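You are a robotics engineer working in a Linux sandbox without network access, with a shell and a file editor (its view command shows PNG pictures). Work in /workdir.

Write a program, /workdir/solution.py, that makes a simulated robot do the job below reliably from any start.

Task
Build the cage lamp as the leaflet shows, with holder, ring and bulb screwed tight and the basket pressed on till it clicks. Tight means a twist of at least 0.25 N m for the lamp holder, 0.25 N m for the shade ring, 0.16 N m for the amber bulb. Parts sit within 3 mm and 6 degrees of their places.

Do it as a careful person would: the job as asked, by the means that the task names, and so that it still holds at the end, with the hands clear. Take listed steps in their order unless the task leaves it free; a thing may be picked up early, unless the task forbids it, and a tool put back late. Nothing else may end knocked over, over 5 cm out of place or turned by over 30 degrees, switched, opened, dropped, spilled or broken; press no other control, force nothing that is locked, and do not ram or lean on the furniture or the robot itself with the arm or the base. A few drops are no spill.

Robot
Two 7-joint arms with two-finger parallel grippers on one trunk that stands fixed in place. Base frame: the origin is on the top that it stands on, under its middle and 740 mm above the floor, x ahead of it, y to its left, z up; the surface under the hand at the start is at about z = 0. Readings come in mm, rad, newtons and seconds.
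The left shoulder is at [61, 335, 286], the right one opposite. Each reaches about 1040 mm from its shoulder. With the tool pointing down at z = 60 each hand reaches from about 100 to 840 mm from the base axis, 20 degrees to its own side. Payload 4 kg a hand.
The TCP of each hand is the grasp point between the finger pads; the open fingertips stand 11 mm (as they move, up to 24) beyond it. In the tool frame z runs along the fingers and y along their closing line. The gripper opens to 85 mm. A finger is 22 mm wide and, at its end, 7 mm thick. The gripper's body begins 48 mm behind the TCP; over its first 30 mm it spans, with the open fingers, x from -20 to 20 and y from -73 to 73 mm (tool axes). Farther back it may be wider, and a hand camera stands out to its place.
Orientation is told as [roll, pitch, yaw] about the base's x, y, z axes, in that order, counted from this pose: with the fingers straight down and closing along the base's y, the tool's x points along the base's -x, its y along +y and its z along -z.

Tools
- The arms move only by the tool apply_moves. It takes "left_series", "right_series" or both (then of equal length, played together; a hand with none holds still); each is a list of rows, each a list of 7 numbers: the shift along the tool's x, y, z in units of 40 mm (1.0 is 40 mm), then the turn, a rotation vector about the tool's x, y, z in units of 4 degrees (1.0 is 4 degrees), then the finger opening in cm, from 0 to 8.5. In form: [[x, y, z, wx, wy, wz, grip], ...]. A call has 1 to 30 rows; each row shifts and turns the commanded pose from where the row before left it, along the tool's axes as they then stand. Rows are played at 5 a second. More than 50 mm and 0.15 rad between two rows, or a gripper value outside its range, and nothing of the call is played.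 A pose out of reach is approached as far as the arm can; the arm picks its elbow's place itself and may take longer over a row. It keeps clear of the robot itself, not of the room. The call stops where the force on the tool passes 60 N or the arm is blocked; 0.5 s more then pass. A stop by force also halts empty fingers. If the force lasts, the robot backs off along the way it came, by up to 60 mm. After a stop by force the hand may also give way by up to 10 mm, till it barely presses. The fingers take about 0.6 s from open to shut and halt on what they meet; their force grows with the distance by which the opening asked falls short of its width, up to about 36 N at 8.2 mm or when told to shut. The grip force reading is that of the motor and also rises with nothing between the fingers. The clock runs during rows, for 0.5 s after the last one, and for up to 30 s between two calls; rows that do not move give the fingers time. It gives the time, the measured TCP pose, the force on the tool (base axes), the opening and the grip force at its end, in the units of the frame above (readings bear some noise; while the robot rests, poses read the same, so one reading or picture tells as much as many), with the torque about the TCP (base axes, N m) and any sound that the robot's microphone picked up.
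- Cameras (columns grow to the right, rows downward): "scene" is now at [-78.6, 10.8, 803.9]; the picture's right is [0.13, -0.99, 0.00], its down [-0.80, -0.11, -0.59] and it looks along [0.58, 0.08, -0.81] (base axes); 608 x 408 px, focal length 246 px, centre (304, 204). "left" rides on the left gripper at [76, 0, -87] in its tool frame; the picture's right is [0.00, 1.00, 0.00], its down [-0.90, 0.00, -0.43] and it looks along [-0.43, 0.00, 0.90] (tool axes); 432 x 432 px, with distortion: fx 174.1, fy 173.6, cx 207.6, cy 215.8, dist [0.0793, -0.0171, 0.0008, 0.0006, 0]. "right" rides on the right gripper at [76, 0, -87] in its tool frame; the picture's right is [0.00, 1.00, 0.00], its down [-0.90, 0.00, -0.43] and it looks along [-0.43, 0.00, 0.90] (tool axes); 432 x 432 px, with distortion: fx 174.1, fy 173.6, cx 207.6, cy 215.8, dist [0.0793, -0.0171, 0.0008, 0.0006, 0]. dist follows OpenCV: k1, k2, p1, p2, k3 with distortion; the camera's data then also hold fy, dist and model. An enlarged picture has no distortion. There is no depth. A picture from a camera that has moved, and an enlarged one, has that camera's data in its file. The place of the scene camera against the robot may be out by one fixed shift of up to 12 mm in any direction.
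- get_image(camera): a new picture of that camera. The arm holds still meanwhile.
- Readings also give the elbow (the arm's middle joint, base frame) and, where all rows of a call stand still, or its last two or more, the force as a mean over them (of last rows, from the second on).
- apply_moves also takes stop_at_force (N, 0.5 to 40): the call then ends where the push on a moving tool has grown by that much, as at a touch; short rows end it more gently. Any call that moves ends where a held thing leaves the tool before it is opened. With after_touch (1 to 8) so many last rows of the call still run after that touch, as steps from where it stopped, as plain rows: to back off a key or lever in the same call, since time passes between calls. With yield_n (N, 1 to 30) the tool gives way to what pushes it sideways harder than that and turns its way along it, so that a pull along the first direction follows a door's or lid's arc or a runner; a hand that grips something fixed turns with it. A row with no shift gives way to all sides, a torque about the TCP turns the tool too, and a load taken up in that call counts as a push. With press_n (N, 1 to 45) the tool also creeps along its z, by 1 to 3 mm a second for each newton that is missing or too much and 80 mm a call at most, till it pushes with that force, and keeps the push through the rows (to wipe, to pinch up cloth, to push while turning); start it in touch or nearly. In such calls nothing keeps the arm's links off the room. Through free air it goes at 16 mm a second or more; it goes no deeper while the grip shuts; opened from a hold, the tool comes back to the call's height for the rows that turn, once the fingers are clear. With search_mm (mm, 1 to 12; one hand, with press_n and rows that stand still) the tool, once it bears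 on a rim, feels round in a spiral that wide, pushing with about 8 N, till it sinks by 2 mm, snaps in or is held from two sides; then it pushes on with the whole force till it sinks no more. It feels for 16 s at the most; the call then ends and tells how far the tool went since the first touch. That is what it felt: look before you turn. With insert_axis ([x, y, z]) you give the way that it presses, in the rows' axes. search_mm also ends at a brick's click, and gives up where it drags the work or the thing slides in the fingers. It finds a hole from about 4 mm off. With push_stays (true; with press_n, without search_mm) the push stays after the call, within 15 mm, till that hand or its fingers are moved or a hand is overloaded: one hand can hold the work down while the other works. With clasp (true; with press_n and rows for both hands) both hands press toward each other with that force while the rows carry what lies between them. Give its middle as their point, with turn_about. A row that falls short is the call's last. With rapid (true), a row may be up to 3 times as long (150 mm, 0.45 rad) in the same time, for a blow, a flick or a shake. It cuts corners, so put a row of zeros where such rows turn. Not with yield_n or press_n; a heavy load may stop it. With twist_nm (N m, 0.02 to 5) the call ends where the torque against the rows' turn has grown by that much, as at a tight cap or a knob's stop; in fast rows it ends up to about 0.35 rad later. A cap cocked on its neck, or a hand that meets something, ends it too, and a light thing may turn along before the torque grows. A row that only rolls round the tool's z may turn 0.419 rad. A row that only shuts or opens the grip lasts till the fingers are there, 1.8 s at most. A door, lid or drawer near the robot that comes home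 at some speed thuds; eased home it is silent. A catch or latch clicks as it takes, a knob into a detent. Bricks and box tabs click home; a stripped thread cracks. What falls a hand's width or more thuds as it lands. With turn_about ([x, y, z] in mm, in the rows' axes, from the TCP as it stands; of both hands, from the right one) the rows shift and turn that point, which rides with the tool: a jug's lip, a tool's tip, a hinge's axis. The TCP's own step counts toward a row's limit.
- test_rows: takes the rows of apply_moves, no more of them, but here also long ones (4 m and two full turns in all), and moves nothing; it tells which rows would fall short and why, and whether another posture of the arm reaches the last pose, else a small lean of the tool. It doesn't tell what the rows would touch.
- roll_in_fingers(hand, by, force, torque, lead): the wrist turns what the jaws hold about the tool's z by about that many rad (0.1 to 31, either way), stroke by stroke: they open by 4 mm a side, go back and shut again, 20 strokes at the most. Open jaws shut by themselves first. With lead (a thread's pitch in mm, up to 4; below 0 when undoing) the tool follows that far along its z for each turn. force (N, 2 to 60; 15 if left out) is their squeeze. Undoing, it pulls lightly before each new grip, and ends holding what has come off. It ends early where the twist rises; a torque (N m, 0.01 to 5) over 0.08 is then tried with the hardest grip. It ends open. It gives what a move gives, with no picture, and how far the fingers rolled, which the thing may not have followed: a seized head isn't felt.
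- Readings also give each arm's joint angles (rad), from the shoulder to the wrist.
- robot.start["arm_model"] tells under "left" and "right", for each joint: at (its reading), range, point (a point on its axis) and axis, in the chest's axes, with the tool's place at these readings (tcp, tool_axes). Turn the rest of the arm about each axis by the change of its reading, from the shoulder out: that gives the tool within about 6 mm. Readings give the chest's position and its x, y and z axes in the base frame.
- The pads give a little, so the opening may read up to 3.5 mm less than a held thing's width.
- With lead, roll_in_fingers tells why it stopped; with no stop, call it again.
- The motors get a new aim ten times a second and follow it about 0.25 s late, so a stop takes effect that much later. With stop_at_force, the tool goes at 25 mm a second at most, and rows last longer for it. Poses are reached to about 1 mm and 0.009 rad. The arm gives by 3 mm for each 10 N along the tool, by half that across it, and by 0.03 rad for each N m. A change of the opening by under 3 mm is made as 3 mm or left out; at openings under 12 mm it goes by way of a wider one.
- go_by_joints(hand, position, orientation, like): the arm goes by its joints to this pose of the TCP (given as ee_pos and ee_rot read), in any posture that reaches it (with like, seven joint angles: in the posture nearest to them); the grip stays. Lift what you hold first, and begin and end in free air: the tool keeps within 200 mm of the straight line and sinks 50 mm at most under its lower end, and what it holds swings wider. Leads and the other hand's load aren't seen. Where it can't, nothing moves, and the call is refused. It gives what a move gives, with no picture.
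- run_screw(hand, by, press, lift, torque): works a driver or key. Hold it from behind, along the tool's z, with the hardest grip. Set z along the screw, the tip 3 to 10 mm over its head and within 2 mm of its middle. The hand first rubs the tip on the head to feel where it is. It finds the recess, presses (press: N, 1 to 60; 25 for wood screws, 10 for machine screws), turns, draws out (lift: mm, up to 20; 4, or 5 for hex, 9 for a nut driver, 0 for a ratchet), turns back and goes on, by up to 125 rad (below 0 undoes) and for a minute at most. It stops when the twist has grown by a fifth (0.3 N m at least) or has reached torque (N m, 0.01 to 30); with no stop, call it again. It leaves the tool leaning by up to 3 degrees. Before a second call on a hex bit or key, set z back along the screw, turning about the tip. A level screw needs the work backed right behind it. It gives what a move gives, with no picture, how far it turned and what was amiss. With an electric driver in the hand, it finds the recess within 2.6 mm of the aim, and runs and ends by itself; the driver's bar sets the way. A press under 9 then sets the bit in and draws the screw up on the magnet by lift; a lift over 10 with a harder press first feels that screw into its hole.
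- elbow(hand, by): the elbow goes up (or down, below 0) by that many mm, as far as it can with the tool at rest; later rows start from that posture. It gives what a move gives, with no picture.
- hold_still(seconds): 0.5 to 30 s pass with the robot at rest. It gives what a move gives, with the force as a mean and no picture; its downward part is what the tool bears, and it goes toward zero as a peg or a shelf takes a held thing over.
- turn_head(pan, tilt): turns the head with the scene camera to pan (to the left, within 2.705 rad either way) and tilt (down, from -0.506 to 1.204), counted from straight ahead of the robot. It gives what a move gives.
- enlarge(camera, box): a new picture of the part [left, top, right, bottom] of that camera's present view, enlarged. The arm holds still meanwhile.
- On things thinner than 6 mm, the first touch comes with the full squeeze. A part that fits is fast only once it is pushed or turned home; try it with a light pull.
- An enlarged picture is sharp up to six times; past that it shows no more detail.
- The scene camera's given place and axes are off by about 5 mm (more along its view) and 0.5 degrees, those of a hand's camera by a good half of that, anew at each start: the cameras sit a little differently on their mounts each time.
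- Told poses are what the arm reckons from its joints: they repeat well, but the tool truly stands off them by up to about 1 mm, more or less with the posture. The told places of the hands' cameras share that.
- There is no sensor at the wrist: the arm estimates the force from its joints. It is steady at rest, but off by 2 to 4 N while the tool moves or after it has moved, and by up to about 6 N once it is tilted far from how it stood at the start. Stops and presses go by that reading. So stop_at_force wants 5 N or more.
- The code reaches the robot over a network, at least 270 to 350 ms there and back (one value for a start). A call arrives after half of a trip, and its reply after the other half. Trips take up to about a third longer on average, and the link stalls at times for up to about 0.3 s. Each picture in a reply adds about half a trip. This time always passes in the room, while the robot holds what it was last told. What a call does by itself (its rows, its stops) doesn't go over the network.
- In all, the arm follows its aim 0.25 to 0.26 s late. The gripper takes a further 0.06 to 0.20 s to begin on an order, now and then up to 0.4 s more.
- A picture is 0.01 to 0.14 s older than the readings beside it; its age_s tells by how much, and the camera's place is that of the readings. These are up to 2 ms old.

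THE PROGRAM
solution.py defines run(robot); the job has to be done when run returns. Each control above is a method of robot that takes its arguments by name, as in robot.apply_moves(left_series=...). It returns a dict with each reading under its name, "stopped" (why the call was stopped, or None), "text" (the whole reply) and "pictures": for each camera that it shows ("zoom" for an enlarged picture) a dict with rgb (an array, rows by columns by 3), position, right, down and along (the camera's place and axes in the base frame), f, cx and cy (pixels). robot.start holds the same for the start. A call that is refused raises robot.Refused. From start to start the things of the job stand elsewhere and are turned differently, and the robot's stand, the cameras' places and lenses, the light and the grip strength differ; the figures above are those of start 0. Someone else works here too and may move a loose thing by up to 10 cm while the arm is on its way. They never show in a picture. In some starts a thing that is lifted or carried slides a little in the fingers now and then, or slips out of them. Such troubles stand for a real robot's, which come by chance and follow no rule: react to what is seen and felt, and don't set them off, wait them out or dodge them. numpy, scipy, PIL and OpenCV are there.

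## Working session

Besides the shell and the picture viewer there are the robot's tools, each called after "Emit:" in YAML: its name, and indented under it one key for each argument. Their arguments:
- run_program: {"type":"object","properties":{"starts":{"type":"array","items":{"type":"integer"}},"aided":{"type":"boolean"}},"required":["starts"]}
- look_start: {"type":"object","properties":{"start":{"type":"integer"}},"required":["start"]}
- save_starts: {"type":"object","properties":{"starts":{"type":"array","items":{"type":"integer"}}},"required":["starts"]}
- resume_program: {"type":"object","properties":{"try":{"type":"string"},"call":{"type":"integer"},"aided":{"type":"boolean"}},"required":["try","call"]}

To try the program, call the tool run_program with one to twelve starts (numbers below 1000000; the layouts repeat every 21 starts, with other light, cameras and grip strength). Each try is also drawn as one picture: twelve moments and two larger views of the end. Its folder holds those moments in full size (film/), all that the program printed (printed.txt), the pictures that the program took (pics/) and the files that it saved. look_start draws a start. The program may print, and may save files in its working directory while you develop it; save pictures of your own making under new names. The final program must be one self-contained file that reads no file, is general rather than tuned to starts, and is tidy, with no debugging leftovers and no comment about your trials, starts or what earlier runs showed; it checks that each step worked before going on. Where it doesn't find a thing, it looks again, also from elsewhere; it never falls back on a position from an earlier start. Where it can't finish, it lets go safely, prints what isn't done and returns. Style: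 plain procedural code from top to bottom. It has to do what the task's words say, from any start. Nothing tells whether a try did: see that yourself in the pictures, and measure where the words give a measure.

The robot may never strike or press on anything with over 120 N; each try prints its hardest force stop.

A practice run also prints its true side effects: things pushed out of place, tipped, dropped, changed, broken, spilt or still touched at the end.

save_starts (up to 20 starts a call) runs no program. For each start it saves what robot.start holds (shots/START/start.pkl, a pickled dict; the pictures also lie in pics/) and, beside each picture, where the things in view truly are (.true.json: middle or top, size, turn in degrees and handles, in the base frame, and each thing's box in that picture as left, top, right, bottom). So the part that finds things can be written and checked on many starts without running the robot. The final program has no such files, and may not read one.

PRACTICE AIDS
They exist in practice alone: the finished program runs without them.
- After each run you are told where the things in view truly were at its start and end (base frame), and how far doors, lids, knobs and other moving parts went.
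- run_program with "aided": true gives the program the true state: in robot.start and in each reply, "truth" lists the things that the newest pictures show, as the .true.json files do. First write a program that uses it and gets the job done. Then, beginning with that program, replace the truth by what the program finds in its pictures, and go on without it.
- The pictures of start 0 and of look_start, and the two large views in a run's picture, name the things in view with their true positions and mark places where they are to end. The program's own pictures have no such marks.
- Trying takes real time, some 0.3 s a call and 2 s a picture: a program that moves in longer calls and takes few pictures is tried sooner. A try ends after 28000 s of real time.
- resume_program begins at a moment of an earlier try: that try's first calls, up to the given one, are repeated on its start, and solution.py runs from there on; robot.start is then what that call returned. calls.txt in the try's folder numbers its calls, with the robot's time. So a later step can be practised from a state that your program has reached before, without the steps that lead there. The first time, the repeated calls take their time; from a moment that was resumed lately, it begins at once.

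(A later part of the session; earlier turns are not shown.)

```bash
cd /workdir && grep -vE "^  [0-9]" runs/022_start0/log.txt | cut -c1-330
```

```text
= survey_table R001_survey_table 
    lamp o[460.3, 27.3, 0.0] m[460.3, 27.3, 55.0] t0.0 h-65 TRUE lamp [460.0, 22.0, 45.0] y-64.0 t0
    leaflet o[187.0, 33.0, 0.0] m[187.0, 33.0, 0.0] t0.0 h92 TRUE leaflet [188.0, 27.0, 133.0] y93.0 t0
    stem board o[498.5, -232.0, 0.0] m[498.5, -232.0, 0.0] t0.0 h93 TRUE stem board [498.0, -242.0, 11.0] y93.0 t0
    bulb board o[514.8, 338.5, 0.0] m[514.8, 338.5, 0.0] t0.0 h89 TRUE bulb board [512.0, 330.0, 14.0] y89.0 t0
    crown o[463.3, -255.0, 4.5] m[463.3, -255.0, 26.0] t0.0 h0 TRUE crown [461.0, -259.0, 30.0] y84.0 t0
    basket o[456.7, 311.7, 4.5] m[456.7, 311.7, 56.5] t0.0 h0 TRUE basket [450.0, 303.0, 61.0] y-32.0 t0
    holder o[645.0, -325.0, 4.5] m[645.0, -325.0, 33.6] t0.0 h0 TRUE holder [644.0, -328.0, 38.0] y93.0 t0
    bulb o[682.8, 325.0, 27.1] m[633.3, 325.0, 27.1] t90.0 h180 TRUE bulb [622.0, 317.0, 32.0] y-95.0 t90
    ring o[641.7, 258.3, 4.5] m[641.7, 258.3, 11.0] t0.0 h0 TRUE ring [635.0, 251.0, 16.0] y116.0 t0
    cup o[633.3, -206.7, 4.5] m[633.3, -206.7, 16.0] t0.0 h0 TRUE cup [630.0, -211.0, 21.0] y99.0 t0
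    stem o[650.0, -125.0, 4.5] m[650.0, -125.0, 22.5] t0.0 h0 TRUE stem [647.0, -128.0, 27.0] y69.0 t0
> calibrate left call 15
= locate_lamp left R002_locate_lamp o[461.9, 24.8, -4.3] m[461.9, 24.8, 50.7] t0.0 h-64 TRUE lamp [460.0, 22.0, 45.0] y-64.0 t0
= locate_lamp left R003_locate_lamp o[458.5, 24.9, -5.3] m[458.5, 24.9, 49.7] t0.0 h-64 TRUE lamp [460.0, 22.0, 45.0] y-64.0 t0
= locate_lamp left R004_locate_lamp o[456.3, 23.8, -4.9] m[456.3, 23.8, 50.1] t0.0 h-64 TRUE lamp [460.0, 22.0, 45.0] y-64.0 t0
= locate_lamp left R005_locate_lamp o[457.4, 20.4, -4.3] m[457.4, 20.4, 50.7] t0.0 h-64 TRUE lamp [460.0, 22.0, 45.0] y-64.0 t0
= locate_lamp left R006_locate_lamp o[461.1, 20.1, -5.2] m[461.1, 20.1, 49.8] t0.0 h-64 TRUE lamp [460.0, 22.0, 45.0] y-64.0 t0
= locate_lamp left R007_locate_lamp o[462.9, 21.0, -5.0] m[462.9, 21.0, 50.0] t0.0 h-64 TRUE lamp [460.0, 22.0, 45.0] y-64.0 t0
= calibrate left  [-2.1, -0.6, -4.5] [-0.2, -0.08, 0.02]
> calibrate right call 28
= locate_lamp right R008_locate_lamp o[458.6, 24.0, -0.5] m[458.6, 24.0, 54.5] t0.0 h-64 TRUE lamp [460.0, 22.0, 45.0] y-64.0 t0
= locate_lamp right R009_locate_lamp o[459.3, 22.0, -1.3] m[459.3, 22.0, 53.7] t0.0 h-64 TRUE lamp [460.0, 22.0, 45.0] y-64.0 t0
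= locate_lamp right R010_locate_lamp o[458.8, 19.7, -0.7] m[458.8, 19.7, 54.3] t0.0 h-64 TRUE lamp [460.0, 22.0, 45.0] y-64.0 t0
= locate_lamp right R011_locate_lamp o[461.6, 20.7, -0.3] m[461.6, 20.7, 54.7] t0.0 h-64 TRUE lamp [460.0, 22.0, 45.0] y-64.0 t0
= locate_lamp right R012_locate_lamp o[461.3, 23.1, -1.4] m[461.3, 23.1, 53.6] t0.0 h-64 TRUE lamp [460.0, 22.0, 45.0] y-64.0 t0
= locate_lamp right R013_locate_lamp o[461.7, 25.1, -0.6] m[461.7, 25.1, 54.4] t0.0 h-64 TRUE lamp [460.0, 22.0, 45.0] y-64.0 t0
= calibrate right  [-1.9, -1.4, -0.5] [-0.13, -0.04, 0.4]
> mount stem call 42
> take stem call 42
> plan_take stem call 42
= plan_take stem  right [650.0, -125.0, 42.0] z[0.0, 0.0, -1.0] w40 lean0
> measure stem call 47
= measure stem  1.16 o[647.6, -128.6, 9.0] m[647.6, -128.6, 27.0] t0.0 h0
= locate right stem R014_locate True o[647.6, -128.6, 9.0] m[647.6, -128.6, 27.0] t0.0 h0 TRUE stem [647.0, -128.0, 27.0] y69.0 t0
> plan_take stem call 47
= plan_take stem  right [647.6, -128.6, 46.5] z[0.0, 0.0, -1.0] w40 lean0
= see_in_hand right stem R015_see_in_hand was [-0.3, 0.2, 37.2] now [0.0, -0.1, 36.4] d0.2 world o[647.2, -128.6, 9.8] m[647.3, -128.6, 27.8] t0.2 h135 TRUE stem [647.0, -128.0, 27.0] y69.0 t0
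= see_in_hand right stem R016_see_in_hand was [0.0, -0.1, 36.4] now [-0.0, -0.0, 36.5] d0.2 world o[647.9, -128.5, 70.6] m[647.9, -128.5, 88.6] t0.1 h136 TRUE stem [648.0, -128.0, 87.0] y69.0 t0
> put_on right call 55
= see_in_hand right stem R017_see_in_hand was [-0.0, -0.0, 36.5] now [0.4, -0.4, 36.4] d0.2 world o[459.0, 22.1, 130.1] m[459.1, 22.1, 148.1] t0.2 h177 TRUE stem [459.0, 22.0, 147.0] y110.0 t0
= locate_lamp right R018_locate_lamp o[460.4, 22.5, -0.0] m[460.4, 22.5, 55.0] t0.0 h-64 TRUE lamp [460.0, 22.0, 45.0] y-64.0 t0
= put_on 40.0 underside 43.2
= locate_lamp right  o[460.3, 22.3, -0.0] m[460.3, 22.3, 55.0] t0.0 h-64 TRUE lamp [460.0, 22.0, 45.0] y-64.0 t0
= see_on_lamp right stem 42 R019_see_on_lamp True 0.64 o[460.4, 22.9, 44.8] m[460.2, 22.9, 62.8] t0.7 h-64 TRUE stem [460.0, 23.0, 60.0] y110.0 t0 TRUE lamp [460.0, 22.0, 45.0] y-64.0 t0
> mount cup call 66
> take cup call 66
> plan_take cup call 66
= plan_take cup  right [632.1, -215.4, 32.4] z[0.0, 0.0, -1.0] w72 lean0
> measure cup call 71
= measure cup  1.27 o[630.0, -211.4, 9.0] m[630.0, -211.4, 20.5] t0.0 h0
= locate right cup R020_locate True o[630.0, -211.4, 9.0] m[630.0, -211.4, 20.5] t0.0 h0 TRUE cup [630.0, -211.0, 21.0] y99.0 t0
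> plan_take cup call 71
= plan_take cup  right [630.0, -211.4, 32.9] z[0.0, 0.0, -1.0] w72 lean0
= see_in_hand right cup R021_see_in_hand was [-0.2, -0.2, 23.8] now [-0.0, -0.3, 22.6] d0.3 world o[629.8, -211.3, 10.2] m[629.8, -211.3, 21.7] t0.3 h120 TRUE cup [630.0, -211.0, 21.0] y99.0 t0
= see_in_hand right cup R022_see_in_hand was [-0.0, -0.3, 22.6] now [-0.0, 0.2, 22.6] d0.2 world o[629.9, -211.2, 70.4] m[629.9, -211.2, 81.9] t0.2 h120 TRUE cup [630.0, -211.0, 81.0] y99.0 t0
> put_on right call 79
= see_in_hand right cup R023_see_in_hand was [-0.0, 0.2, 22.6] now [-0.3, -0.0, 23.1] d0.2 world o[460.6, 22.4, 129.9] m[460.6, 22.5, 141.4] t0.4 h131 TRUE cup [460.0, 22.0, 140.0] y110.0 t0
= locate_lamp right R024_locate_lamp o[460.4, 22.2, -0.0] m[460.4, 22.2, 55.0] t0.0 h-64 TRUE lamp [460.0, 22.0, 45.0] y-64.0 t0
= put_on 72.0 underside 79.3
= locate_lamp right  o[460.5, 22.5, -0.0] m[460.5, 22.5, 55.0] t0.0 h-64 TRUE lamp [460.0, 22.0, 45.0] y-64.0 t0
= see_on_lamp right cup 78 R025_see_on_lamp True 0.68 o[460.8, 23.1, 79.1] m[460.8, 23.1, 90.6] t0.3 h-64 TRUE cup [460.0, 23.0, 90.0] y110.0 t0 TRUE lamp [460.0, 22.0, 45.0] y-64.0 t0
> mount holder call 90
> take holder call 90
> plan_take holder call 90
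= plan_take holder  right [645.0, -335.0, 63.3] z[0.0, 0.0, -1.0] w60 lean0
> measure holder call 94
= measure holder  1.08 o[644.6, -327.8, 9.0] m[644.6, -327.8, 38.2] t0.0 h0
= locate right holder R026_locate True o[644.6, -327.8, 9.0] m[644.6, -327.8, 38.2] t0.0 h0 TRUE holder [644.0, -328.0, 38.0] y93.0 t0
> plan_take holder call 94
= plan_take holder  right [644.6, -327.8, 67.8] z[0.0, 0.0, -1.0] w60 lean0
= see_in_hand right holder R027_see_in_hand was [-0.2, 0.1, 58.6] now [0.3, -0.0, 57.8] d0.6 world o[644.7, -327.3, 9.8] m[644.6, -327.6, 38.9] t0.6 h60 TRUE holder [644.0, -328.0, 38.0] y93.0 t0
= see_in_hand right holder R028_see_in_hand was [0.3, -0.0, 57.8] now [-0.3, 0.6, 58.8] d0.3 world o[645.2, -327.6, 69.4] m[645.1, -327.8, 98.6] t0.5 h60 TRUE holder [644.0, -328.0, 98.0] y93.0 t0
> put_on right call 102
= see_in_hand right holder R029_see_in_hand was [-0.3, 0.6, 58.8] now [-0.4, 0.5, 58.0] d0.2 world o[460.4, 23.0, 131.0] m[460.6, 22.8, 160.2] t0.4 h86 TRUE holder [460.0, 23.0, 159.0] y118.0 t0
= locate_lamp right R030_locate_lamp o[460.4, 22.3, -0.0] m[460.4, 22.3, 60.5] t0.0 h-64 TRUE lamp [460.0, 22.0, 45.0] y-64.0 t0
= put_on 60.0 underside 86.8
= locate_lamp right  o[460.7, 22.4, -0.0] m[460.7, 22.4, 60.5] t0.0 h-64 TRUE lamp [460.0, 22.0, 45.0] y-64.0 t0
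= see_on_lamp right holder 86.0 R031_see_on_lamp True 0.65 o[460.7, 23.3, 87.5] m[460.6, 23.0, 116.7] t0.6 h-64 TRUE holder [460.0, 22.0, 115.0] y118.0 t0 TRUE lamp [460.0, 22.0, 45.0] y-64.0 t0
> screw holder call 113
= locate_lamp right R032_locate_lamp o[460.3, 22.4, -0.0] m[460.3, 22.4, 60.5] t0.0 h-64 TRUE lamp [460.0, 22.0, 45.0] y-64.0 t0
> tighten holder turned 1227 call 160
= tighten True call 176 Fz 4.6 68 68 89 90 83 73 63 65 56 65 42 42 41 40 34
= locate_lamp right  o[461.4, 24.4, -0.0] m[461.4, 24.4, 60.5] t0.0 h-64 TRUE lamp [461.0, 24.0, 45.0] y-64.0 t0
= see_on_lamp right holder 82 R033_see_on_lamp True 0.66 o[461.9, 25.1, 83.5] m[461.8, 25.0, 112.7] t0.4 h-64 TRUE holder [461.0, 24.0, 111.0] y89.0 t0 TRUE lamp [461.0, 24.0, 45.0] y-64.0 t0
> mount crown call 181
> take crown call 181
> plan_take crown call 181
= plan_take crown  right [455.8, -346.2, 61.1] z[0.0, 0.0, -1.0] w23 lean0
> measure crown call 185
= measure crown  1.21 o[461.6, -258.3, 10.2] m[461.6, -258.4, 31.7] t0.3 h-36
= locate right crown R034_locate True o[461.6, -258.3, 10.2] m[461.6, -258.4, 31.7] t0.3 h-36 TRUE crown [461.0, -259.0, 30.0] y84.0 t0
> plan_take crown call 185
= plan_take crown  right [425.7, -178.8, 67.2] z[-0.0, 0.0, -1.0] w23 lean0
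> measure crown call 188
= measure crown  1.23 o[461.9, -259.1, 10.1] m[461.9, -259.0, 31.5] t0.3 h144
= locate right crown R035_locate True o[461.9, -259.1, 10.1] m[461.9, -259.0, 31.5] t0.3 h144 TRUE crown [461.0, -259.0, 30.0] y84.0 t0
> plan_take crown call 188
= plan_take crown  right [425.6, -179.1, 66.2] z[0.0, -0.0, -1.0] w23 lean0
= see_in_hand right crown R036_see_in_hand was [0.2, 87.8, 56.4] now [0.4, 87.8, 55.7] d0.1 world o[462.1, -259.0, 10.7] m[462.1, -258.9, 32.2] t0.2 h24 TRUE crown [461.0, -259.0, 30.0] y84.0 t0
= see_in_hand right crown R037_see_in_hand was [0.4, 87.8, 55.7] now [0.8, 87.5, 56.4] d0.5 world o[462.3, -258.5, 70.1] m[462.4, -258.7, 91.5] t0.6 h24 TRUE crown [461.0, -258.0, 89.0] y85.0 t1
> put_on right call 196
= see_in_hand right crown R038_see_in_hand was [0.8, 87.5, 56.4] now [0.6, 87.2, 56.5] d0.3 world o[460.7, 24.8, 164.9] m[460.8, 24.8, 186.3] t0.3 h58 TRUE crown [460.0, 24.0, 184.0] y118.0 t0
= locate_lamp right R039_locate_lamp o[462.0, 24.8, -0.0] m[462.0, 24.8, 80.1] t0.0 h-64 TRUE lamp [461.0, 24.0, 45.0] y-64.0 t0
= put_on 23.0 underside 112.1
= locate_lamp right  o[462.1, 24.0, -0.0] m[462.1, 24.0, 80.1] t0.0 h-64 TRUE lamp [461.0, 24.0, 45.0] y-64.0 t0
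= see_on_lamp right crown 111.5 R040_see_on_lamp True 0.64 o[462.9, 24.4, 113.4] m[462.8, 24.5, 134.9] t0.3 h-64 TRUE crown [462.0, 24.0, 133.0] y119.0 t0 TRUE lamp [461.0, 24.0, 45.0] y-64.0 t0
> mount ring call 207
> take ring call 207
> plan_take ring call 207
= plan_take ring  left [641.7, 258.3, 32.0] z[0.0, 0.0, -1.0] w74 lean0
> measure ring call 212
= measure ring  1.33 o[634.9, 250.0, 11.0] m[634.8, 250.1, 17.5] t1.1 h122
= locate left ring R041_locate True o[634.9, 250.0, 11.0] m[634.8, 250.1, 17.5] t1.1 h122 TRUE ring [635.0, 251.0, 16.0] y116.0 t0
> plan_take ring call 212
= plan_take ring  left [634.7, 250.3, 33.5] z[0.01, -0.02, -1.0] w74 lean0
= see_in_hand left ring R042_see_in_hand was [0.3, -0.1, 22.1] now [0.3, -0.1, 22.2] d0.6 world o[634.8, 249.9, 10.9] m[634.8, 250.0, 17.4] t0.4 h-73 TRUE ring [635.0, 251.0, 16.0] y116.0 t0
= see_in_hand left ring R043_see_in_hand was [0.3, -0.1, 22.2] now [-0.3, -0.1, 22.8] d0.2 world o[634.7, 250.1, 70.8] m[634.7, 250.2, 77.3] t0.3 h-73 TRUE ring [635.0, 251.0, 76.0] y116.0 t0
> put_on left call 220
= see_in_hand left ring R044_see_in_hand was [-0.3, -0.1, 22.8] now [0.0, -0.1, 22.9] d0.4 world o[460.8, 23.7, 179.2] m[460.8, 23.6, 185.7] t0.3 h-124 TRUE ring [462.0, 24.0, 184.0] y65.0 t0
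= locate_lamp left R045_locate_lamp o[460.9, 24.1, 0.0] m[460.9, 24.1, 87.2] t0.0 h-64 TRUE lamp [461.0, 24.0, 45.0] y-64.0 t0
= put_on 74.0 underside 124.1
= locate_lamp left  o[461.4, 24.8, 0.0] m[461.4, 24.8, 87.2] t0.0 h-64 TRUE lamp [461.0, 24.0, 45.0] y-64.0 t0
= see_on_lamp left ring 122.0 R046_see_on_lamp True 0.63 o[460.6, 23.8, 124.8] m[460.7, 23.9, 131.3] t1.3 h-64 TRUE ring [461.0, 24.0, 129.0] y66.0 t0 TRUE lamp [461.0, 24.0, 45.0] y-64.0 t0
> screw ring call 231
= locate_lamp left R047_locate_lamp o[461.2, 24.4, 0.0] m[461.2, 24.4, 87.2] t0.0 h-64 TRUE lamp [461.0, 24.0, 45.0] y-64.0 t0
~ moved lamp base [460.0, 22.0, 45.0] -64.0 -> [460.0, 25.0, 45.0] -68.0 t 0
~ moved brass stem [460.0, 23.0, 60.0] 110.0 -> [461.0, 25.0, 60.0] 105.0 t 0
~ moved holder cup [460.0, 23.0, 90.0] 110.0 -> [461.0, 25.0, 89.0] 106.0 t 0
~ moved cage crown [461.0, 25.0, 134.0] 119.0 -> [461.0, 25.0, 133.0] 114.0 t 0
~ moved lamp holder [461.0, 24.0, 111.0] 89.0 -> [460.0, 25.0, 111.0] 85.0 t 0
> tighten ring turned 831 call 266
~ moved lamp base [460.0, 25.0, 45.0] -68.0 -> [462.0, 25.0, 45.0] -71.0 t 0
~ moved holder cup [461.0, 25.0, 89.0] 106.0 -> [462.0, 25.0, 89.0] 103.0 t 0
~ moved cage crown [461.0, 25.0, 133.0] 114.0 -> [463.0, 25.0, 133.0] 111.0 t 0
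~ moved lamp holder [460.0, 25.0, 111.0] 85.0 -> [462.0, 25.0, 111.0] 82.0 t 0
~ moved brass stem [461.0, 25.0, 60.0] 105.0 -> [462.0, 25.0, 60.0] 102.0 t 0
~ moved cage crown [463.0, 25.0, 133.0] 111.0 -> [462.0, 24.0, 133.0] 108.0 t 0
~ moved lamp holder [462.0, 25.0, 111.0] 82.0 -> [461.0, 25.0, 111.0] 79.0 t 0
~ moved lamp base [462.0, 25.0, 45.0] -71.0 -> [461.0, 25.0, 45.0] -74.0 t 0
~ moved brass stem [462.0, 25.0, 60.0] 102.0 -> [462.0, 25.0, 60.0] 99.0 t 0
~ moved holder cup [462.0, 25.0, 89.0] 103.0 -> [462.0, 25.0, 89.0] 100.0 t 0
~ moved cage crown [462.0, 24.0, 133.0] 108.0 -> [462.0, 25.0, 133.0] 105.0 t 0
~ moved lamp holder [461.0, 25.0, 111.0] 79.0 -> [461.0, 25.0, 111.0] 76.0 t 0
~ moved holder cup [462.0, 25.0, 89.0] 100.0 -> [461.0, 25.0, 89.0] 97.0 t 0
~ moved lamp base [461.0, 25.0, 45.0] -74.0 -> [461.0, 25.0, 45.0] -78.0 t 0
~ moved brass stem [462.0, 25.0, 60.0] 99.0 -> [461.0, 25.0, 60.0] 95.0 t 0
~ moved cage crown [462.0, 25.0, 133.0] 105.0 -> [462.0, 25.0, 133.0] 102.0 t 0
~ moved lamp holder [461.0, 25.0, 111.0] 76.0 -> [461.0, 25.0, 111.0] 73.0 t 0
~ moved holder cup [461.0, 25.0, 89.0] 97.0 -> [462.0, 25.0, 89.0] 94.0 t 0
~ moved lamp base [461.0, 25.0, 45.0] -78.0 -> [461.0, 25.0, 45.0] -81.0 t 0
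~ moved brass stem [461.0, 25.0, 60.0] 95.0 -> [462.0, 25.0, 60.0] 92.0 t 0
~ moved cage crown [462.0, 25.0, 133.0] 102.0 -> [462.0, 25.0, 133.0] 99.0 t 0
~ moved lamp holder [461.0, 25.0, 111.0] 73.0 -> [461.0, 25.0, 111.0] 70.0 t 0
~ moved holder cup [462.0, 25.0, 89.0] 94.0 -> [462.0, 25.0, 89.0] 90.0 t 0
~ moved lamp base [461.0, 25.0, 45.0] -81.0 -> [462.0, 25.0, 45.0] -85.0 t 0
~ moved brass stem [462.0, 25.0, 60.0] 92.0 -> [462.0, 25.0, 60.0] 88.0 t 0
~ moved cage crown [462.0, 25.0, 133.0] 99.0 -> [463.0, 24.0, 133.0] 95.0 t 0
~ moved lamp holder [461.0, 25.0, 111.0] 70.0 -> [462.0, 25.0, 111.0] 66.0 t 0
~ moved holder cup [462.0, 25.0, 89.0] 90.0 -> [462.0, 24.0, 89.0] 87.0 t 0
~ moved lamp base [462.0, 25.0, 45.0] -85.0 -> [461.0, 25.0, 45.0] -88.0 t 0
~ moved brass stem [462.0, 25.0, 60.0] 88.0 -> [462.0, 25.0, 60.0] 85.0 t 0
~ moved cage crown [463.0, 24.0, 133.0] 95.0 -> [462.0, 24.0, 133.0] 92.0 t 0
~ moved lamp holder [462.0, 25.0, 111.0] 66.0 -> [461.0, 25.0, 111.0] 63.0 t 0
~ moved holder cup [462.0, 24.0, 89.0] 87.0 -> [462.0, 25.0, 89.0] 84.0 t 0
~ moved lamp base [461.0, 25.0, 45.0] -88.0 -> [461.0, 25.0, 45.0] -92.0 t 0
~ moved brass stem [462.0, 25.0, 60.0] 85.0 -> [462.0, 25.0, 60.0] 82.0 t 0
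~ moved cage crown [462.0, 24.0, 133.0] 92.0 -> [462.0, 24.0, 133.0] 88.0 t 0
~ moved lamp holder [461.0, 25.0, 111.0] 63.0 -> [461.0, 25.0, 111.0] 59.0 t 0
~ moved holder cup [462.0, 25.0, 89.0] 84.0 -> [462.0, 25.0, 89.0] 80.0 t 0
~ moved lamp base [461.0, 25.0, 45.0] -92.0 -> [461.0, 25.0, 45.0] -95.0 t 0
~ moved brass stem [462.0, 25.0, 60.0] 82.0 -> [462.0, 25.0, 60.0] 78.0 t 0
~ moved cage crown [462.0, 24.0, 133.0] 88.0 -> [462.0, 24.0, 133.0] 84.0 t 0
~ moved lamp holder [461.0, 25.0, 111.0] 59.0 -> [461.0, 25.0, 111.0] 55.0 t 0
~ moved holder cup [462.0, 25.0, 89.0] 80.0 -> [462.0, 25.0, 89.0] 77.0 t 0
~ moved lamp base [461.0, 25.0, 45.0] -95.0 -> [461.0, 24.0, 45.0] -99.0 t 0
~ moved brass stem [462.0, 25.0, 60.0] 78.0 -> [462.0, 24.0, 60.0] 74.0 t 0
~ moved cage crown [462.0, 24.0, 133.0] 84.0 -> [462.0, 24.0, 133.0] 81.0 t 0
~ moved lamp holder [461.0, 25.0, 111.0] 55.0 -> [461.0, 24.0, 111.0] 52.0 t 0
~ moved holder cup [462.0, 25.0, 89.0] 77.0 -> [461.0, 24.0, 89.0] 73.0 t 0
~ moved lamp base [461.0, 24.0, 45.0] -99.0 -> [461.0, 24.0, 45.0] -103.0 t 0
~ moved brass stem [462.0, 24.0, 60.0] 74.0 -> [462.0, 24.0, 60.0] 71.0 t 0
~ moved cage crown [462.0, 24.0, 133.0] 81.0 -> [462.0, 24.0, 133.0] 77.0 t 0
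~ moved lamp holder [461.0, 24.0, 111.0] 52.0 -> [461.0, 24.0, 111.0] 48.0 t 0
~ moved holder cup [461.0, 24.0, 89.0] 73.0 -> [462.0, 24.0, 89.0] 69.0 t 0
~ moved lamp base [461.0, 24.0, 45.0] -103.0 -> [461.0, 25.0, 45.0] -106.0 t 0
~ moved brass stem [462.0, 24.0, 60.0] 71.0 -> [462.0, 25.0, 60.0] 67.0 t 0
~ moved cage crown [462.0, 24.0, 133.0] 77.0 -> [462.0, 24.0, 133.0] 73.0 t 0
~ moved lamp holder [461.0, 24.0, 111.0] 48.0 -> [461.0, 25.0, 111.0] 45.0 t 0
~ moved holder cup [462.0, 24.0, 89.0] 69.0 -> [462.0, 24.0, 89.0] 66.0 t 0
~ moved lamp base [461.0, 25.0, 45.0] -106.0 -> [462.0, 24.0, 45.0] -109.0 t 0
~ moved brass stem [462.0, 25.0, 60.0] 67.0 -> [462.0, 24.0, 60.0] 64.0 t 0
~ moved cage crown [462.0, 24.0, 133.0] 73.0 -> [462.0, 24.0, 133.0] 70.0 t 0
~ moved lamp holder [461.0, 25.0, 111.0] 45.0 -> [462.0, 24.0, 111.0] 41.0 t 0
~ moved holder cup [462.0, 24.0, 89.0] 66.0 -> [462.0, 24.0, 89.0] 62.0 t 0
~ moved lamp base [462.0, 24.0, 45.0] -109.0 -> [461.0, 25.0, 45.0] -113.0 t 0
~ moved brass stem [462.0, 24.0, 60.0] 64.0 -> [462.0, 25.0, 60.0] 60.0 t 0
~ moved cage crown [462.0, 24.0, 133.0] 70.0 -> [462.0, 24.0, 133.0] 66.0 t 0
~ moved lamp holder [462.0, 24.0, 111.0] 41.0 -> [461.0, 25.0, 111.0] 38.0 t 0
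~ moved holder cup [462.0, 24.0, 89.0] 62.0 -> [462.0, 24.0, 89.0] 59.0 t 0
~ moved lamp base [461.0, 25.0, 45.0] -113.0 -> [461.0, 25.0, 45.0] -116.0 t 0
~ moved brass stem [462.0, 25.0, 60.0] 60.0 -> [462.0, 24.0, 60.0] 57.0 t 0
~ moved cage crown [462.0, 24.0, 133.0] 66.0 -> [462.0, 24.0, 133.0] 63.0 t 0
~ moved lamp holder [461.0, 25.0, 111.0] 38.0 -> [461.0, 25.0, 111.0] 34.0 t 0
~ moved holder cup [462.0, 24.0, 89.0] 59.0 -> [462.0, 24.0, 89.0] 55.0 t 0
~ moved lamp base [461.0, 25.0, 45.0] -116.0 -> [461.0, 25.0, 45.0] -120.0 t 0
~ moved brass stem [462.0, 24.0, 60.0] 57.0 -> [462.0, 24.0, 60.0] 53.0 t 0
~ moved cage crown [462.0, 24.0, 133.0] 63.0 -> [462.0, 24.0, 133.0] 60.0 t 0
~ moved lamp holder [461.0, 25.0, 111.0] 34.0 -> [461.0, 25.0, 111.0] 31.0 t 0
~ moved holder cup [462.0, 24.0, 89.0] 55.0 -> [462.0, 24.0, 89.0] 52.0 t 0
~ moved lamp base [461.0, 25.0, 45.0] -120.0 -> [461.0, 25.0, 45.0] -123.0 t 0
~ moved brass stem [462.0, 24.0, 60.0] 53.0 -> [462.0, 24.0, 60.0] 50.0 t 0
~ moved cage crown [462.0, 24.0, 133.0] 60.0 -> [462.0, 24.0, 133.0] 56.0 t 0
~ moved lamp holder [461.0, 25.0, 111.0] 31.0 -> [461.0, 25.0, 111.0] 27.0 t 0
~ moved holder cup [462.0, 24.0, 89.0] 52.0 -> [462.0, 24.0, 89.0] 48.0 t 0
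~ moved lamp base [461.0, 25.0, 45.0] -123.0 -> [462.0, 25.0, 45.0] -127.0 t 0
~ moved brass stem [462.0, 24.0, 60.0] 50.0 -> [463.0, 24.0, 60.0] 46.0 t 0
~ moved cage crown [462.0, 24.0, 133.0] 56.0 -> [462.0, 24.0, 133.0] 52.0 t 0
~ moved lamp holder [461.0, 25.0, 111.0] 27.0 -> [462.0, 25.0, 111.0] 24.0 t 0
~ moved holder cup [462.0, 24.0, 89.0] 48.0 -> [461.0, 24.0, 89.0] 45.0 t 0
~ moved lamp base [462.0, 25.0, 45.0] -127.0 -> [462.0, 25.0, 45.0] -130.0 t 0
~ moved brass stem [463.0, 24.0, 60.0] 46.0 -> [463.0, 24.0, 60.0] 43.0 t 0
~ moved cage crown [462.0, 24.0, 133.0] 52.0 -> [462.0, 24.0, 133.0] 49.0 t 0
~ moved lamp holder [462.0, 25.0, 111.0] 24.0 -> [462.0, 25.0, 111.0] 20.0 t 0
~ moved holder cup [461.0, 24.0, 89.0] 45.0 -> [462.0, 24.0, 89.0] 41.0 t 0
~ moved lamp base [462.0, 25.0, 45.0] -130.0 -> [462.0, 25.0, 45.0] -134.0 t 0
~ moved brass stem [463.0, 24.0, 60.0] 43.0 -> [463.0, 24.0, 60.0] 40.0 t 0
~ moved cage crown [462.0, 24.0, 133.0] 49.0 -> [462.0, 24.0, 133.0] 46.0 t 0
~ moved lamp holder [462.0, 25.0, 111.0] 20.0 -> [462.0, 25.0, 111.0] 17.0 t 0
~ moved holder cup [462.0, 24.0, 89.0] 41.0 -> [462.0, 24.0, 89.0] 38.0 t 0
~ moved lamp base [462.0, 25.0, 45.0] -134.0 -> [462.0, 24.0, 45.0] -137.0 t 0
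~ moved brass stem [463.0, 24.0, 60.0] 40.0 -> [463.0, 24.0, 60.0] 36.0 t 0
~ moved cage crown [462.0, 24.0, 133.0] 46.0 -> [462.0, 23.0, 133.0] 42.0 t 0
~ moved lamp holder [462.0, 25.0, 111.0] 17.0 -> [462.0, 24.0, 111.0] 13.0 t 0
~ moved holder cup [462.0, 24.0, 89.0] 38.0 -> [462.0, 24.0, 89.0] 35.0 t 0
~ moved lamp base [462.0, 24.0, 45.0] -137.0 -> [462.0, 25.0, 45.0] -141.0 t 0
~ moved brass stem [463.0, 24.0, 60.0] 36.0 -> [462.0, 24.0, 60.0] 33.0 t 0
~ moved cage crown [462.0, 23.0, 133.0] 42.0 -> [462.0, 24.0, 133.0] 39.0 t 0
~ moved lamp holder [462.0, 24.0, 111.0] 13.0 -> [462.0, 25.0, 111.0] 10.0 t 0
~ moved holder cup [462.0, 24.0, 89.0] 35.0 -> [462.0, 24.0, 89.0] 31.0 t 0
~ moved lamp base [462.0, 25.0, 45.0] -141.0 -> [462.0, 25.0, 45.0] -144.0 t 0
~ moved brass stem [462.0, 24.0, 60.0] 33.0 -> [462.0, 24.0, 60.0] 29.0 t 0
~ moved cage crown [462.0, 24.0, 133.0] 39.0 -> [462.0, 24.0, 133.0] 35.0 t 0
~ moved lamp holder [462.0, 25.0, 111.0] 10.0 -> [462.0, 25.0, 111.0] 6.0 t 0
~ moved holder cup [462.0, 24.0, 89.0] 31.0 -> [462.0, 24.0, 89.0] 28.0 t 0
~ moved lamp base [462.0, 25.0, 45.0] -144.0 -> [462.0, 24.0, 45.0] -148.0 t 0
~ moved brass stem [462.0, 24.0, 60.0] 29.0 -> [462.0, 24.0, 60.0] 25.0 t 0
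~ moved cage crown [462.0, 24.0, 133.0] 35.0 -> [462.0, 23.0, 133.0] 31.0 t 0
~ moved lamp holder [462.0, 25.0, 111.0] 6.0 -> [462.0, 24.0, 111.0] 3.0 t 0
~ moved holder cup [462.0, 24.0, 89.0] 28.0 -> [462.0, 24.0, 89.0] 24.0 t 0
~ moved lamp base [462.0, 24.0, 45.0] -148.0 -> [462.0, 24.0, 45.0] -151.0 t 0
~ moved brass stem [462.0, 24.0, 60.0] 25.0 -> [462.0, 23.0, 60.0] 22.0 t 0
~ moved cage crown [462.0, 23.0, 133.0] 31.0 -> [462.0, 23.0, 133.0] 28.0 t 0
~ moved lamp holder [462.0, 24.0, 111.0] 3.0 -> [462.0, 24.0, 111.0] 0.0 t 0
~ moved holder cup [462.0, 24.0, 89.0] 24.0 -> [462.0, 24.0, 89.0] 21.0 t 0
~ moved lamp base [462.0, 24.0, 45.0] -151.0 -> [462.0, 24.0, 45.0] -154.0 t 0
~ moved brass stem [462.0, 23.0, 60.0] 22.0 -> [462.0, 23.0, 60.0] 19.0 t 0
~ moved cage crown [462.0, 23.0, 133.0] 28.0 -> [462.0, 23.0, 133.0] 25.0 t 0
~ moved lamp holder [462.0, 24.0, 111.0] 0.0 -> [462.0, 24.0, 111.0] -4.0 t 0
~ moved holder cup [462.0, 24.0, 89.0] 21.0 -> [461.0, 24.0, 89.0] 17.0 t 0
~ moved lamp base [462.0, 24.0, 45.0] -154.0 -> [462.0, 24.0, 45.0] -158.0 t 0
~ moved brass stem [462.0, 23.0, 60.0] 19.0 -> [462.0, 23.0, 60.0] 15.0 t 0
~ moved cage crown [462.0, 23.0, 133.0] 25.0 -> [462.0, 23.0, 133.0] 21.0 t 0
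~ moved lamp holder [462.0, 24.0, 111.0] -4.0 -> [462.0, 24.0, 111.0] -8.0 t 0
~ moved holder cup [461.0, 24.0, 89.0] 17.0 -> [462.0, 24.0, 89.0] 14.0 t 0
~ moved lamp base [462.0, 24.0, 45.0] -158.0 -> [462.0, 24.0, 45.0] -161.0 t 0
~ moved brass stem [462.0, 23.0, 60.0] 15.0 -> [462.0, 23.0, 60.0] 12.0 t 0
~ moved cage crown [462.0, 23.0, 133.0] 21.0 -> [461.0, 23.0, 133.0] 18.0 t 0
~ moved lamp holder [462.0, 24.0, 111.0] -8.0 -> [462.0, 24.0, 111.0] -11.0 t 0
~ moved holder cup [462.0, 24.0, 89.0] 14.0 -> [462.0, 24.0, 89.0] 11.0 t 0
~ moved lamp base [462.0, 24.0, 45.0] -161.0 -> [461.0, 24.0, 45.0] -165.0 t 0
~ moved brass stem [462.0, 23.0, 60.0] 12.0 -> [461.0, 23.0, 60.0] 9.0 t 0
~ moved cage crown [461.0, 23.0, 133.0] 18.0 -> [461.0, 23.0, 133.0] 15.0 t 0
~ moved lamp holder [462.0, 24.0, 111.0] -11.0 -> [461.0, 24.0, 111.0] -14.0 t 0
= tighten False call 327 Fz -3.3 32 14 29 27 41 22 22 58 34 29 31 31 33 3 12 22 8 9 -6 12 20 8 5 -1 20 12 -26 -19 -6 -35 -28 -6 -17 -15 -16 3 -13 -12 -13 -16 -12 -13 -18 -1 -4 -4 -1 27 -1 -3 1 -2 -1 2 -15 -7 -10 -8 -13 -8
~ moved holder cup [462.0, 24.0, 89.0] 11.0 -> [462.0, 26.0, 89.0] 8.0 t 0
> tighten ring turned 1034 call 333
~ moved brass stem [461.0, 23.0, 60.0] 9.0 -> [462.0, 25.0, 60.0] 6.0 t 0
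~ moved cage crown [461.0, 23.0, 133.0] 15.0 -> [462.0, 25.0, 133.0] 12.0 t 0
~ moved lamp holder [461.0, 24.0, 111.0] -14.0 -> [462.0, 26.0, 111.0] -17.0 t 0
~ moved lamp base [461.0, 24.0, 45.0] -165.0 -> [462.0, 26.0, 45.0] -168.0 t 0
~ moved holder cup [462.0, 26.0, 89.0] 8.0 -> [462.0, 26.0, 89.0] 5.0 t 0
= tighten True call 338 Fz 3.8 46 20 51 87
= locate_lamp left  o[461.5, 25.8, 0.0] m[461.5, 25.8, 87.2] t0.0 h12 TRUE lamp [462.0, 26.0, 45.0] y-168.0 t0
= see_on_lamp left ring 114.3 R048_see_on_lamp True 0.43 o[461.8, 26.8, 117.1] m[461.9, 26.8, 123.6] t0.2 h12 TRUE ring [462.0, 26.0, 121.0] y-57.0 t0 TRUE lamp [462.0, 26.0, 45.0] y-168.0 t0
> mount bulb call 343
> take bulb call 343
> plan_take bulb call 343
= plan_take bulb  left [602.2, 321.2, 37.8] z[0.26, 0.0, -0.97] w65 lean75
> measure bulb call 348
= measure bulb  1.05 o[671.5, 312.1, 31.6] m[622.2, 316.3, 31.6] t90.0 h175
= locate left bulb R049_locate True o[671.5, 312.1, 31.6] m[622.2, 316.3, 31.6] t90.0 h175 TRUE bulb [622.0, 317.0, 32.0] y-95.0 t90
> plan_take bulb call 348
= plan_take bulb  left [599.9, 318.2, 42.3] z[0.26, -0.02, -0.97] w65 lean75
= see_in_hand left bulb R050_see_in_hand was [67.1, 0.1, 28.6] now [67.4, 0.4, 27.4] d0.9 world o[671.4, 311.7, 32.8] m[622.1, 315.9, 32.0] t90.9 h178 TRUE bulb [622.0, 317.0, 32.0] y-95.0 t90
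= see_in_hand left bulb R051_see_in_hand was [67.4, 0.4, 27.4] now [67.8, -0.3, 27.3] d0.7 world o[671.8, 312.3, 93.0] m[622.5, 316.5, 92.8] t90.3 h144 TRUE bulb [622.0, 317.0, 91.0] y-95.0 t90
> put_on left call 356
!! 358 go_by_joints REFUSED the robot refused a call (it found no way there; nothing moved)
= see_in_hand left bulb R052_see_in_hand was [67.8, -0.3, 27.3] now [67.2, -0.2, 28.4] d0.9 world o[461.6, 24.4, 178.9] m[461.6, 25.3, 228.4] t1.1 h72 TRUE bulb [462.0, 24.0, 229.0] y-31.0 t0
= locate_lamp left R053_locate_lamp o[461.7, 25.9, 0.0] m[461.7, 25.9, 87.2] t0.0 h12 TRUE lamp [462.0, 26.0, 45.0] y-168.0 t0
= put_on 65.0 underside 129.0
= locate_lamp left  o[461.3, 26.0, 0.0] m[461.3, 26.0, 87.2] t0.0 h12 TRUE lamp [462.0, 26.0, 45.0] y-168.0 t0
= see_on_lamp left bulb 129.5 R054_see_on_lamp True 0.65 o[463.5, 26.2, 128.7] m[462.1, 26.1, 178.2] t1.6 h12 TRUE bulb [462.0, 26.0, 179.0] y-31.0 t0 TRUE lamp [462.0, 26.0, 45.0] y-168.0 t0
> screw bulb call 371
= locate_lamp left R055_locate_lamp o[461.2, 26.1, 0.0] m[461.2, 26.1, 87.2] t0.0 h12 TRUE lamp [462.0, 26.0, 45.0] y-168.0 t0
~ moved lamp base [462.0, 26.0, 45.0] -168.0 -> [462.0, 26.0, 45.0] -172.0 t 0
~ moved brass stem [462.0, 25.0, 60.0] 6.0 -> [462.0, 25.0, 60.0] 1.0 t 0
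~ moved holder cup [462.0, 26.0, 89.0] 5.0 -> [462.0, 25.0, 89.0] 1.0 t 0
~ moved cage crown [462.0, 25.0, 133.0] 12.0 -> [462.0, 25.0, 133.0] 5.0 t 0
~ moved lamp holder [462.0, 26.0, 111.0] -17.0 -> [462.0, 26.0, 111.0] -24.0 t 0
~ moved shade ring [462.0, 26.0, 121.0] -55.0 -> [462.0, 26.0, 121.0] -62.0 t 0
> tighten bulb turned 872 call 406
= tighten True call 415 Fz 3.5 19 24 28 24 25 30 60 77
~ moved cage crown [462.0, 25.0, 133.0] 5.0 -> [463.0, 25.0, 133.0] 2.0 t 0
= locate_lamp left  o[462.7, 26.0, 0.0] m[462.7, 26.0, 87.2] t0.0 h12 TRUE lamp [463.0, 26.0, 45.0] y-174.0 t0
= see_on_lamp left bulb 117 R056_see_on_lamp True 0.68 o[462.1, 27.1, 119.7] m[462.4, 26.1, 169.2] t1.2 h12 TRUE bulb [463.0, 26.0, 168.0] y-38.0 t0 TRUE lamp [463.0, 26.0, 45.0] y-174.0 t0
> mount basket call 420
> take basket call 420
> plan_take basket call 420
= plan_take basket  left [447.9, 307.9, 119.8] z[0.0, 0.0, -1.0] w44 lean0
> measure basket call 424
= measure basket  1.07 o[450.0, 303.2, 11.2] m[449.6, 303.1, 63.2] t0.5 h-151
= locate left basket R057_locate True o[450.0, 303.2, 11.2] m[449.6, 303.1, 63.2] t0.5 h-151 TRUE basket [450.0, 303.0, 61.0] y-32.0 t0
> plan_take basket call 424
= plan_take basket  left [449.1, 302.9, 126.5] z[0.01, 0.0, -1.0] w44 lean0
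> measure basket call 427
= measure basket  1.08 o[450.3, 303.8, 11.3] m[450.0, 303.5, 63.3] t0.5 h-91
= locate left basket R058_locate True o[450.3, 303.8, 11.3] m[450.0, 303.5, 63.3] t0.5 h-91 TRUE basket [450.0, 303.0, 61.0] y-32.0 t0
> plan_take basket call 427
= plan_take basket  left [449.5, 303.1, 126.7] z[0.01, 0.01, -1.0] w44 lean0
= see_in_hand left basket R059_see_in_hand was [0.6, -0.5, 115.6] now [0.3, -0.1, 115.8] d0.1 world o[450.3, 303.3, 11.1] m[449.9, 303.1, 63.1] t0.5 h29 TRUE basket [450.0, 303.0, 61.0] y-32.0 t0
= see_in_hand left basket R060_see_in_hand was [0.3, -0.1, 115.8] now [-0.0, -0.5, 116.1] d0.1 world o[450.1, 303.5, 71.2] m[449.8, 303.3, 123.2] t0.4 h29 TRUE basket [450.0, 303.0, 121.0] y-31.0 t0
> put_on left call 435
= see_in_hand left basket R061_see_in_hand was [-0.0, -0.5, 116.1] now [-0.2, -0.4, 116.4] d0.1 world o[462.5, 26.6, 241.3] m[462.6, 26.6, 293.3] t0.1 h14 TRUE basket [463.0, 27.0, 291.0] y-46.0 t0
= locate_lamp left R062_locate_lamp o[462.2, 25.5, 0.0] m[462.2, 25.5, 118.0] t0.0 h12 TRUE lamp [463.0, 26.0, 45.0] y-174.0 t0
= put_on 44.0 underside 151.0
> press_home left call 442
~ heard snap
= locate_lamp left  o[461.9, 26.0, -0.0] m[461.9, 26.0, 118.0] t0.0 h7 TRUE lamp [463.0, 26.0, 45.0] y-174.0 t0
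= see_on_lamp left basket 148 R063_see_on_lamp True 0.60 o[462.5, 24.9, 149.9] m[462.2, 24.9, 201.9] t0.2 h7 TRUE basket [463.0, 25.0, 200.0] y-58.0 t0 TRUE lamp [463.0, 26.0, 45.0] y-174.0 t0
> get_clear call 452
```

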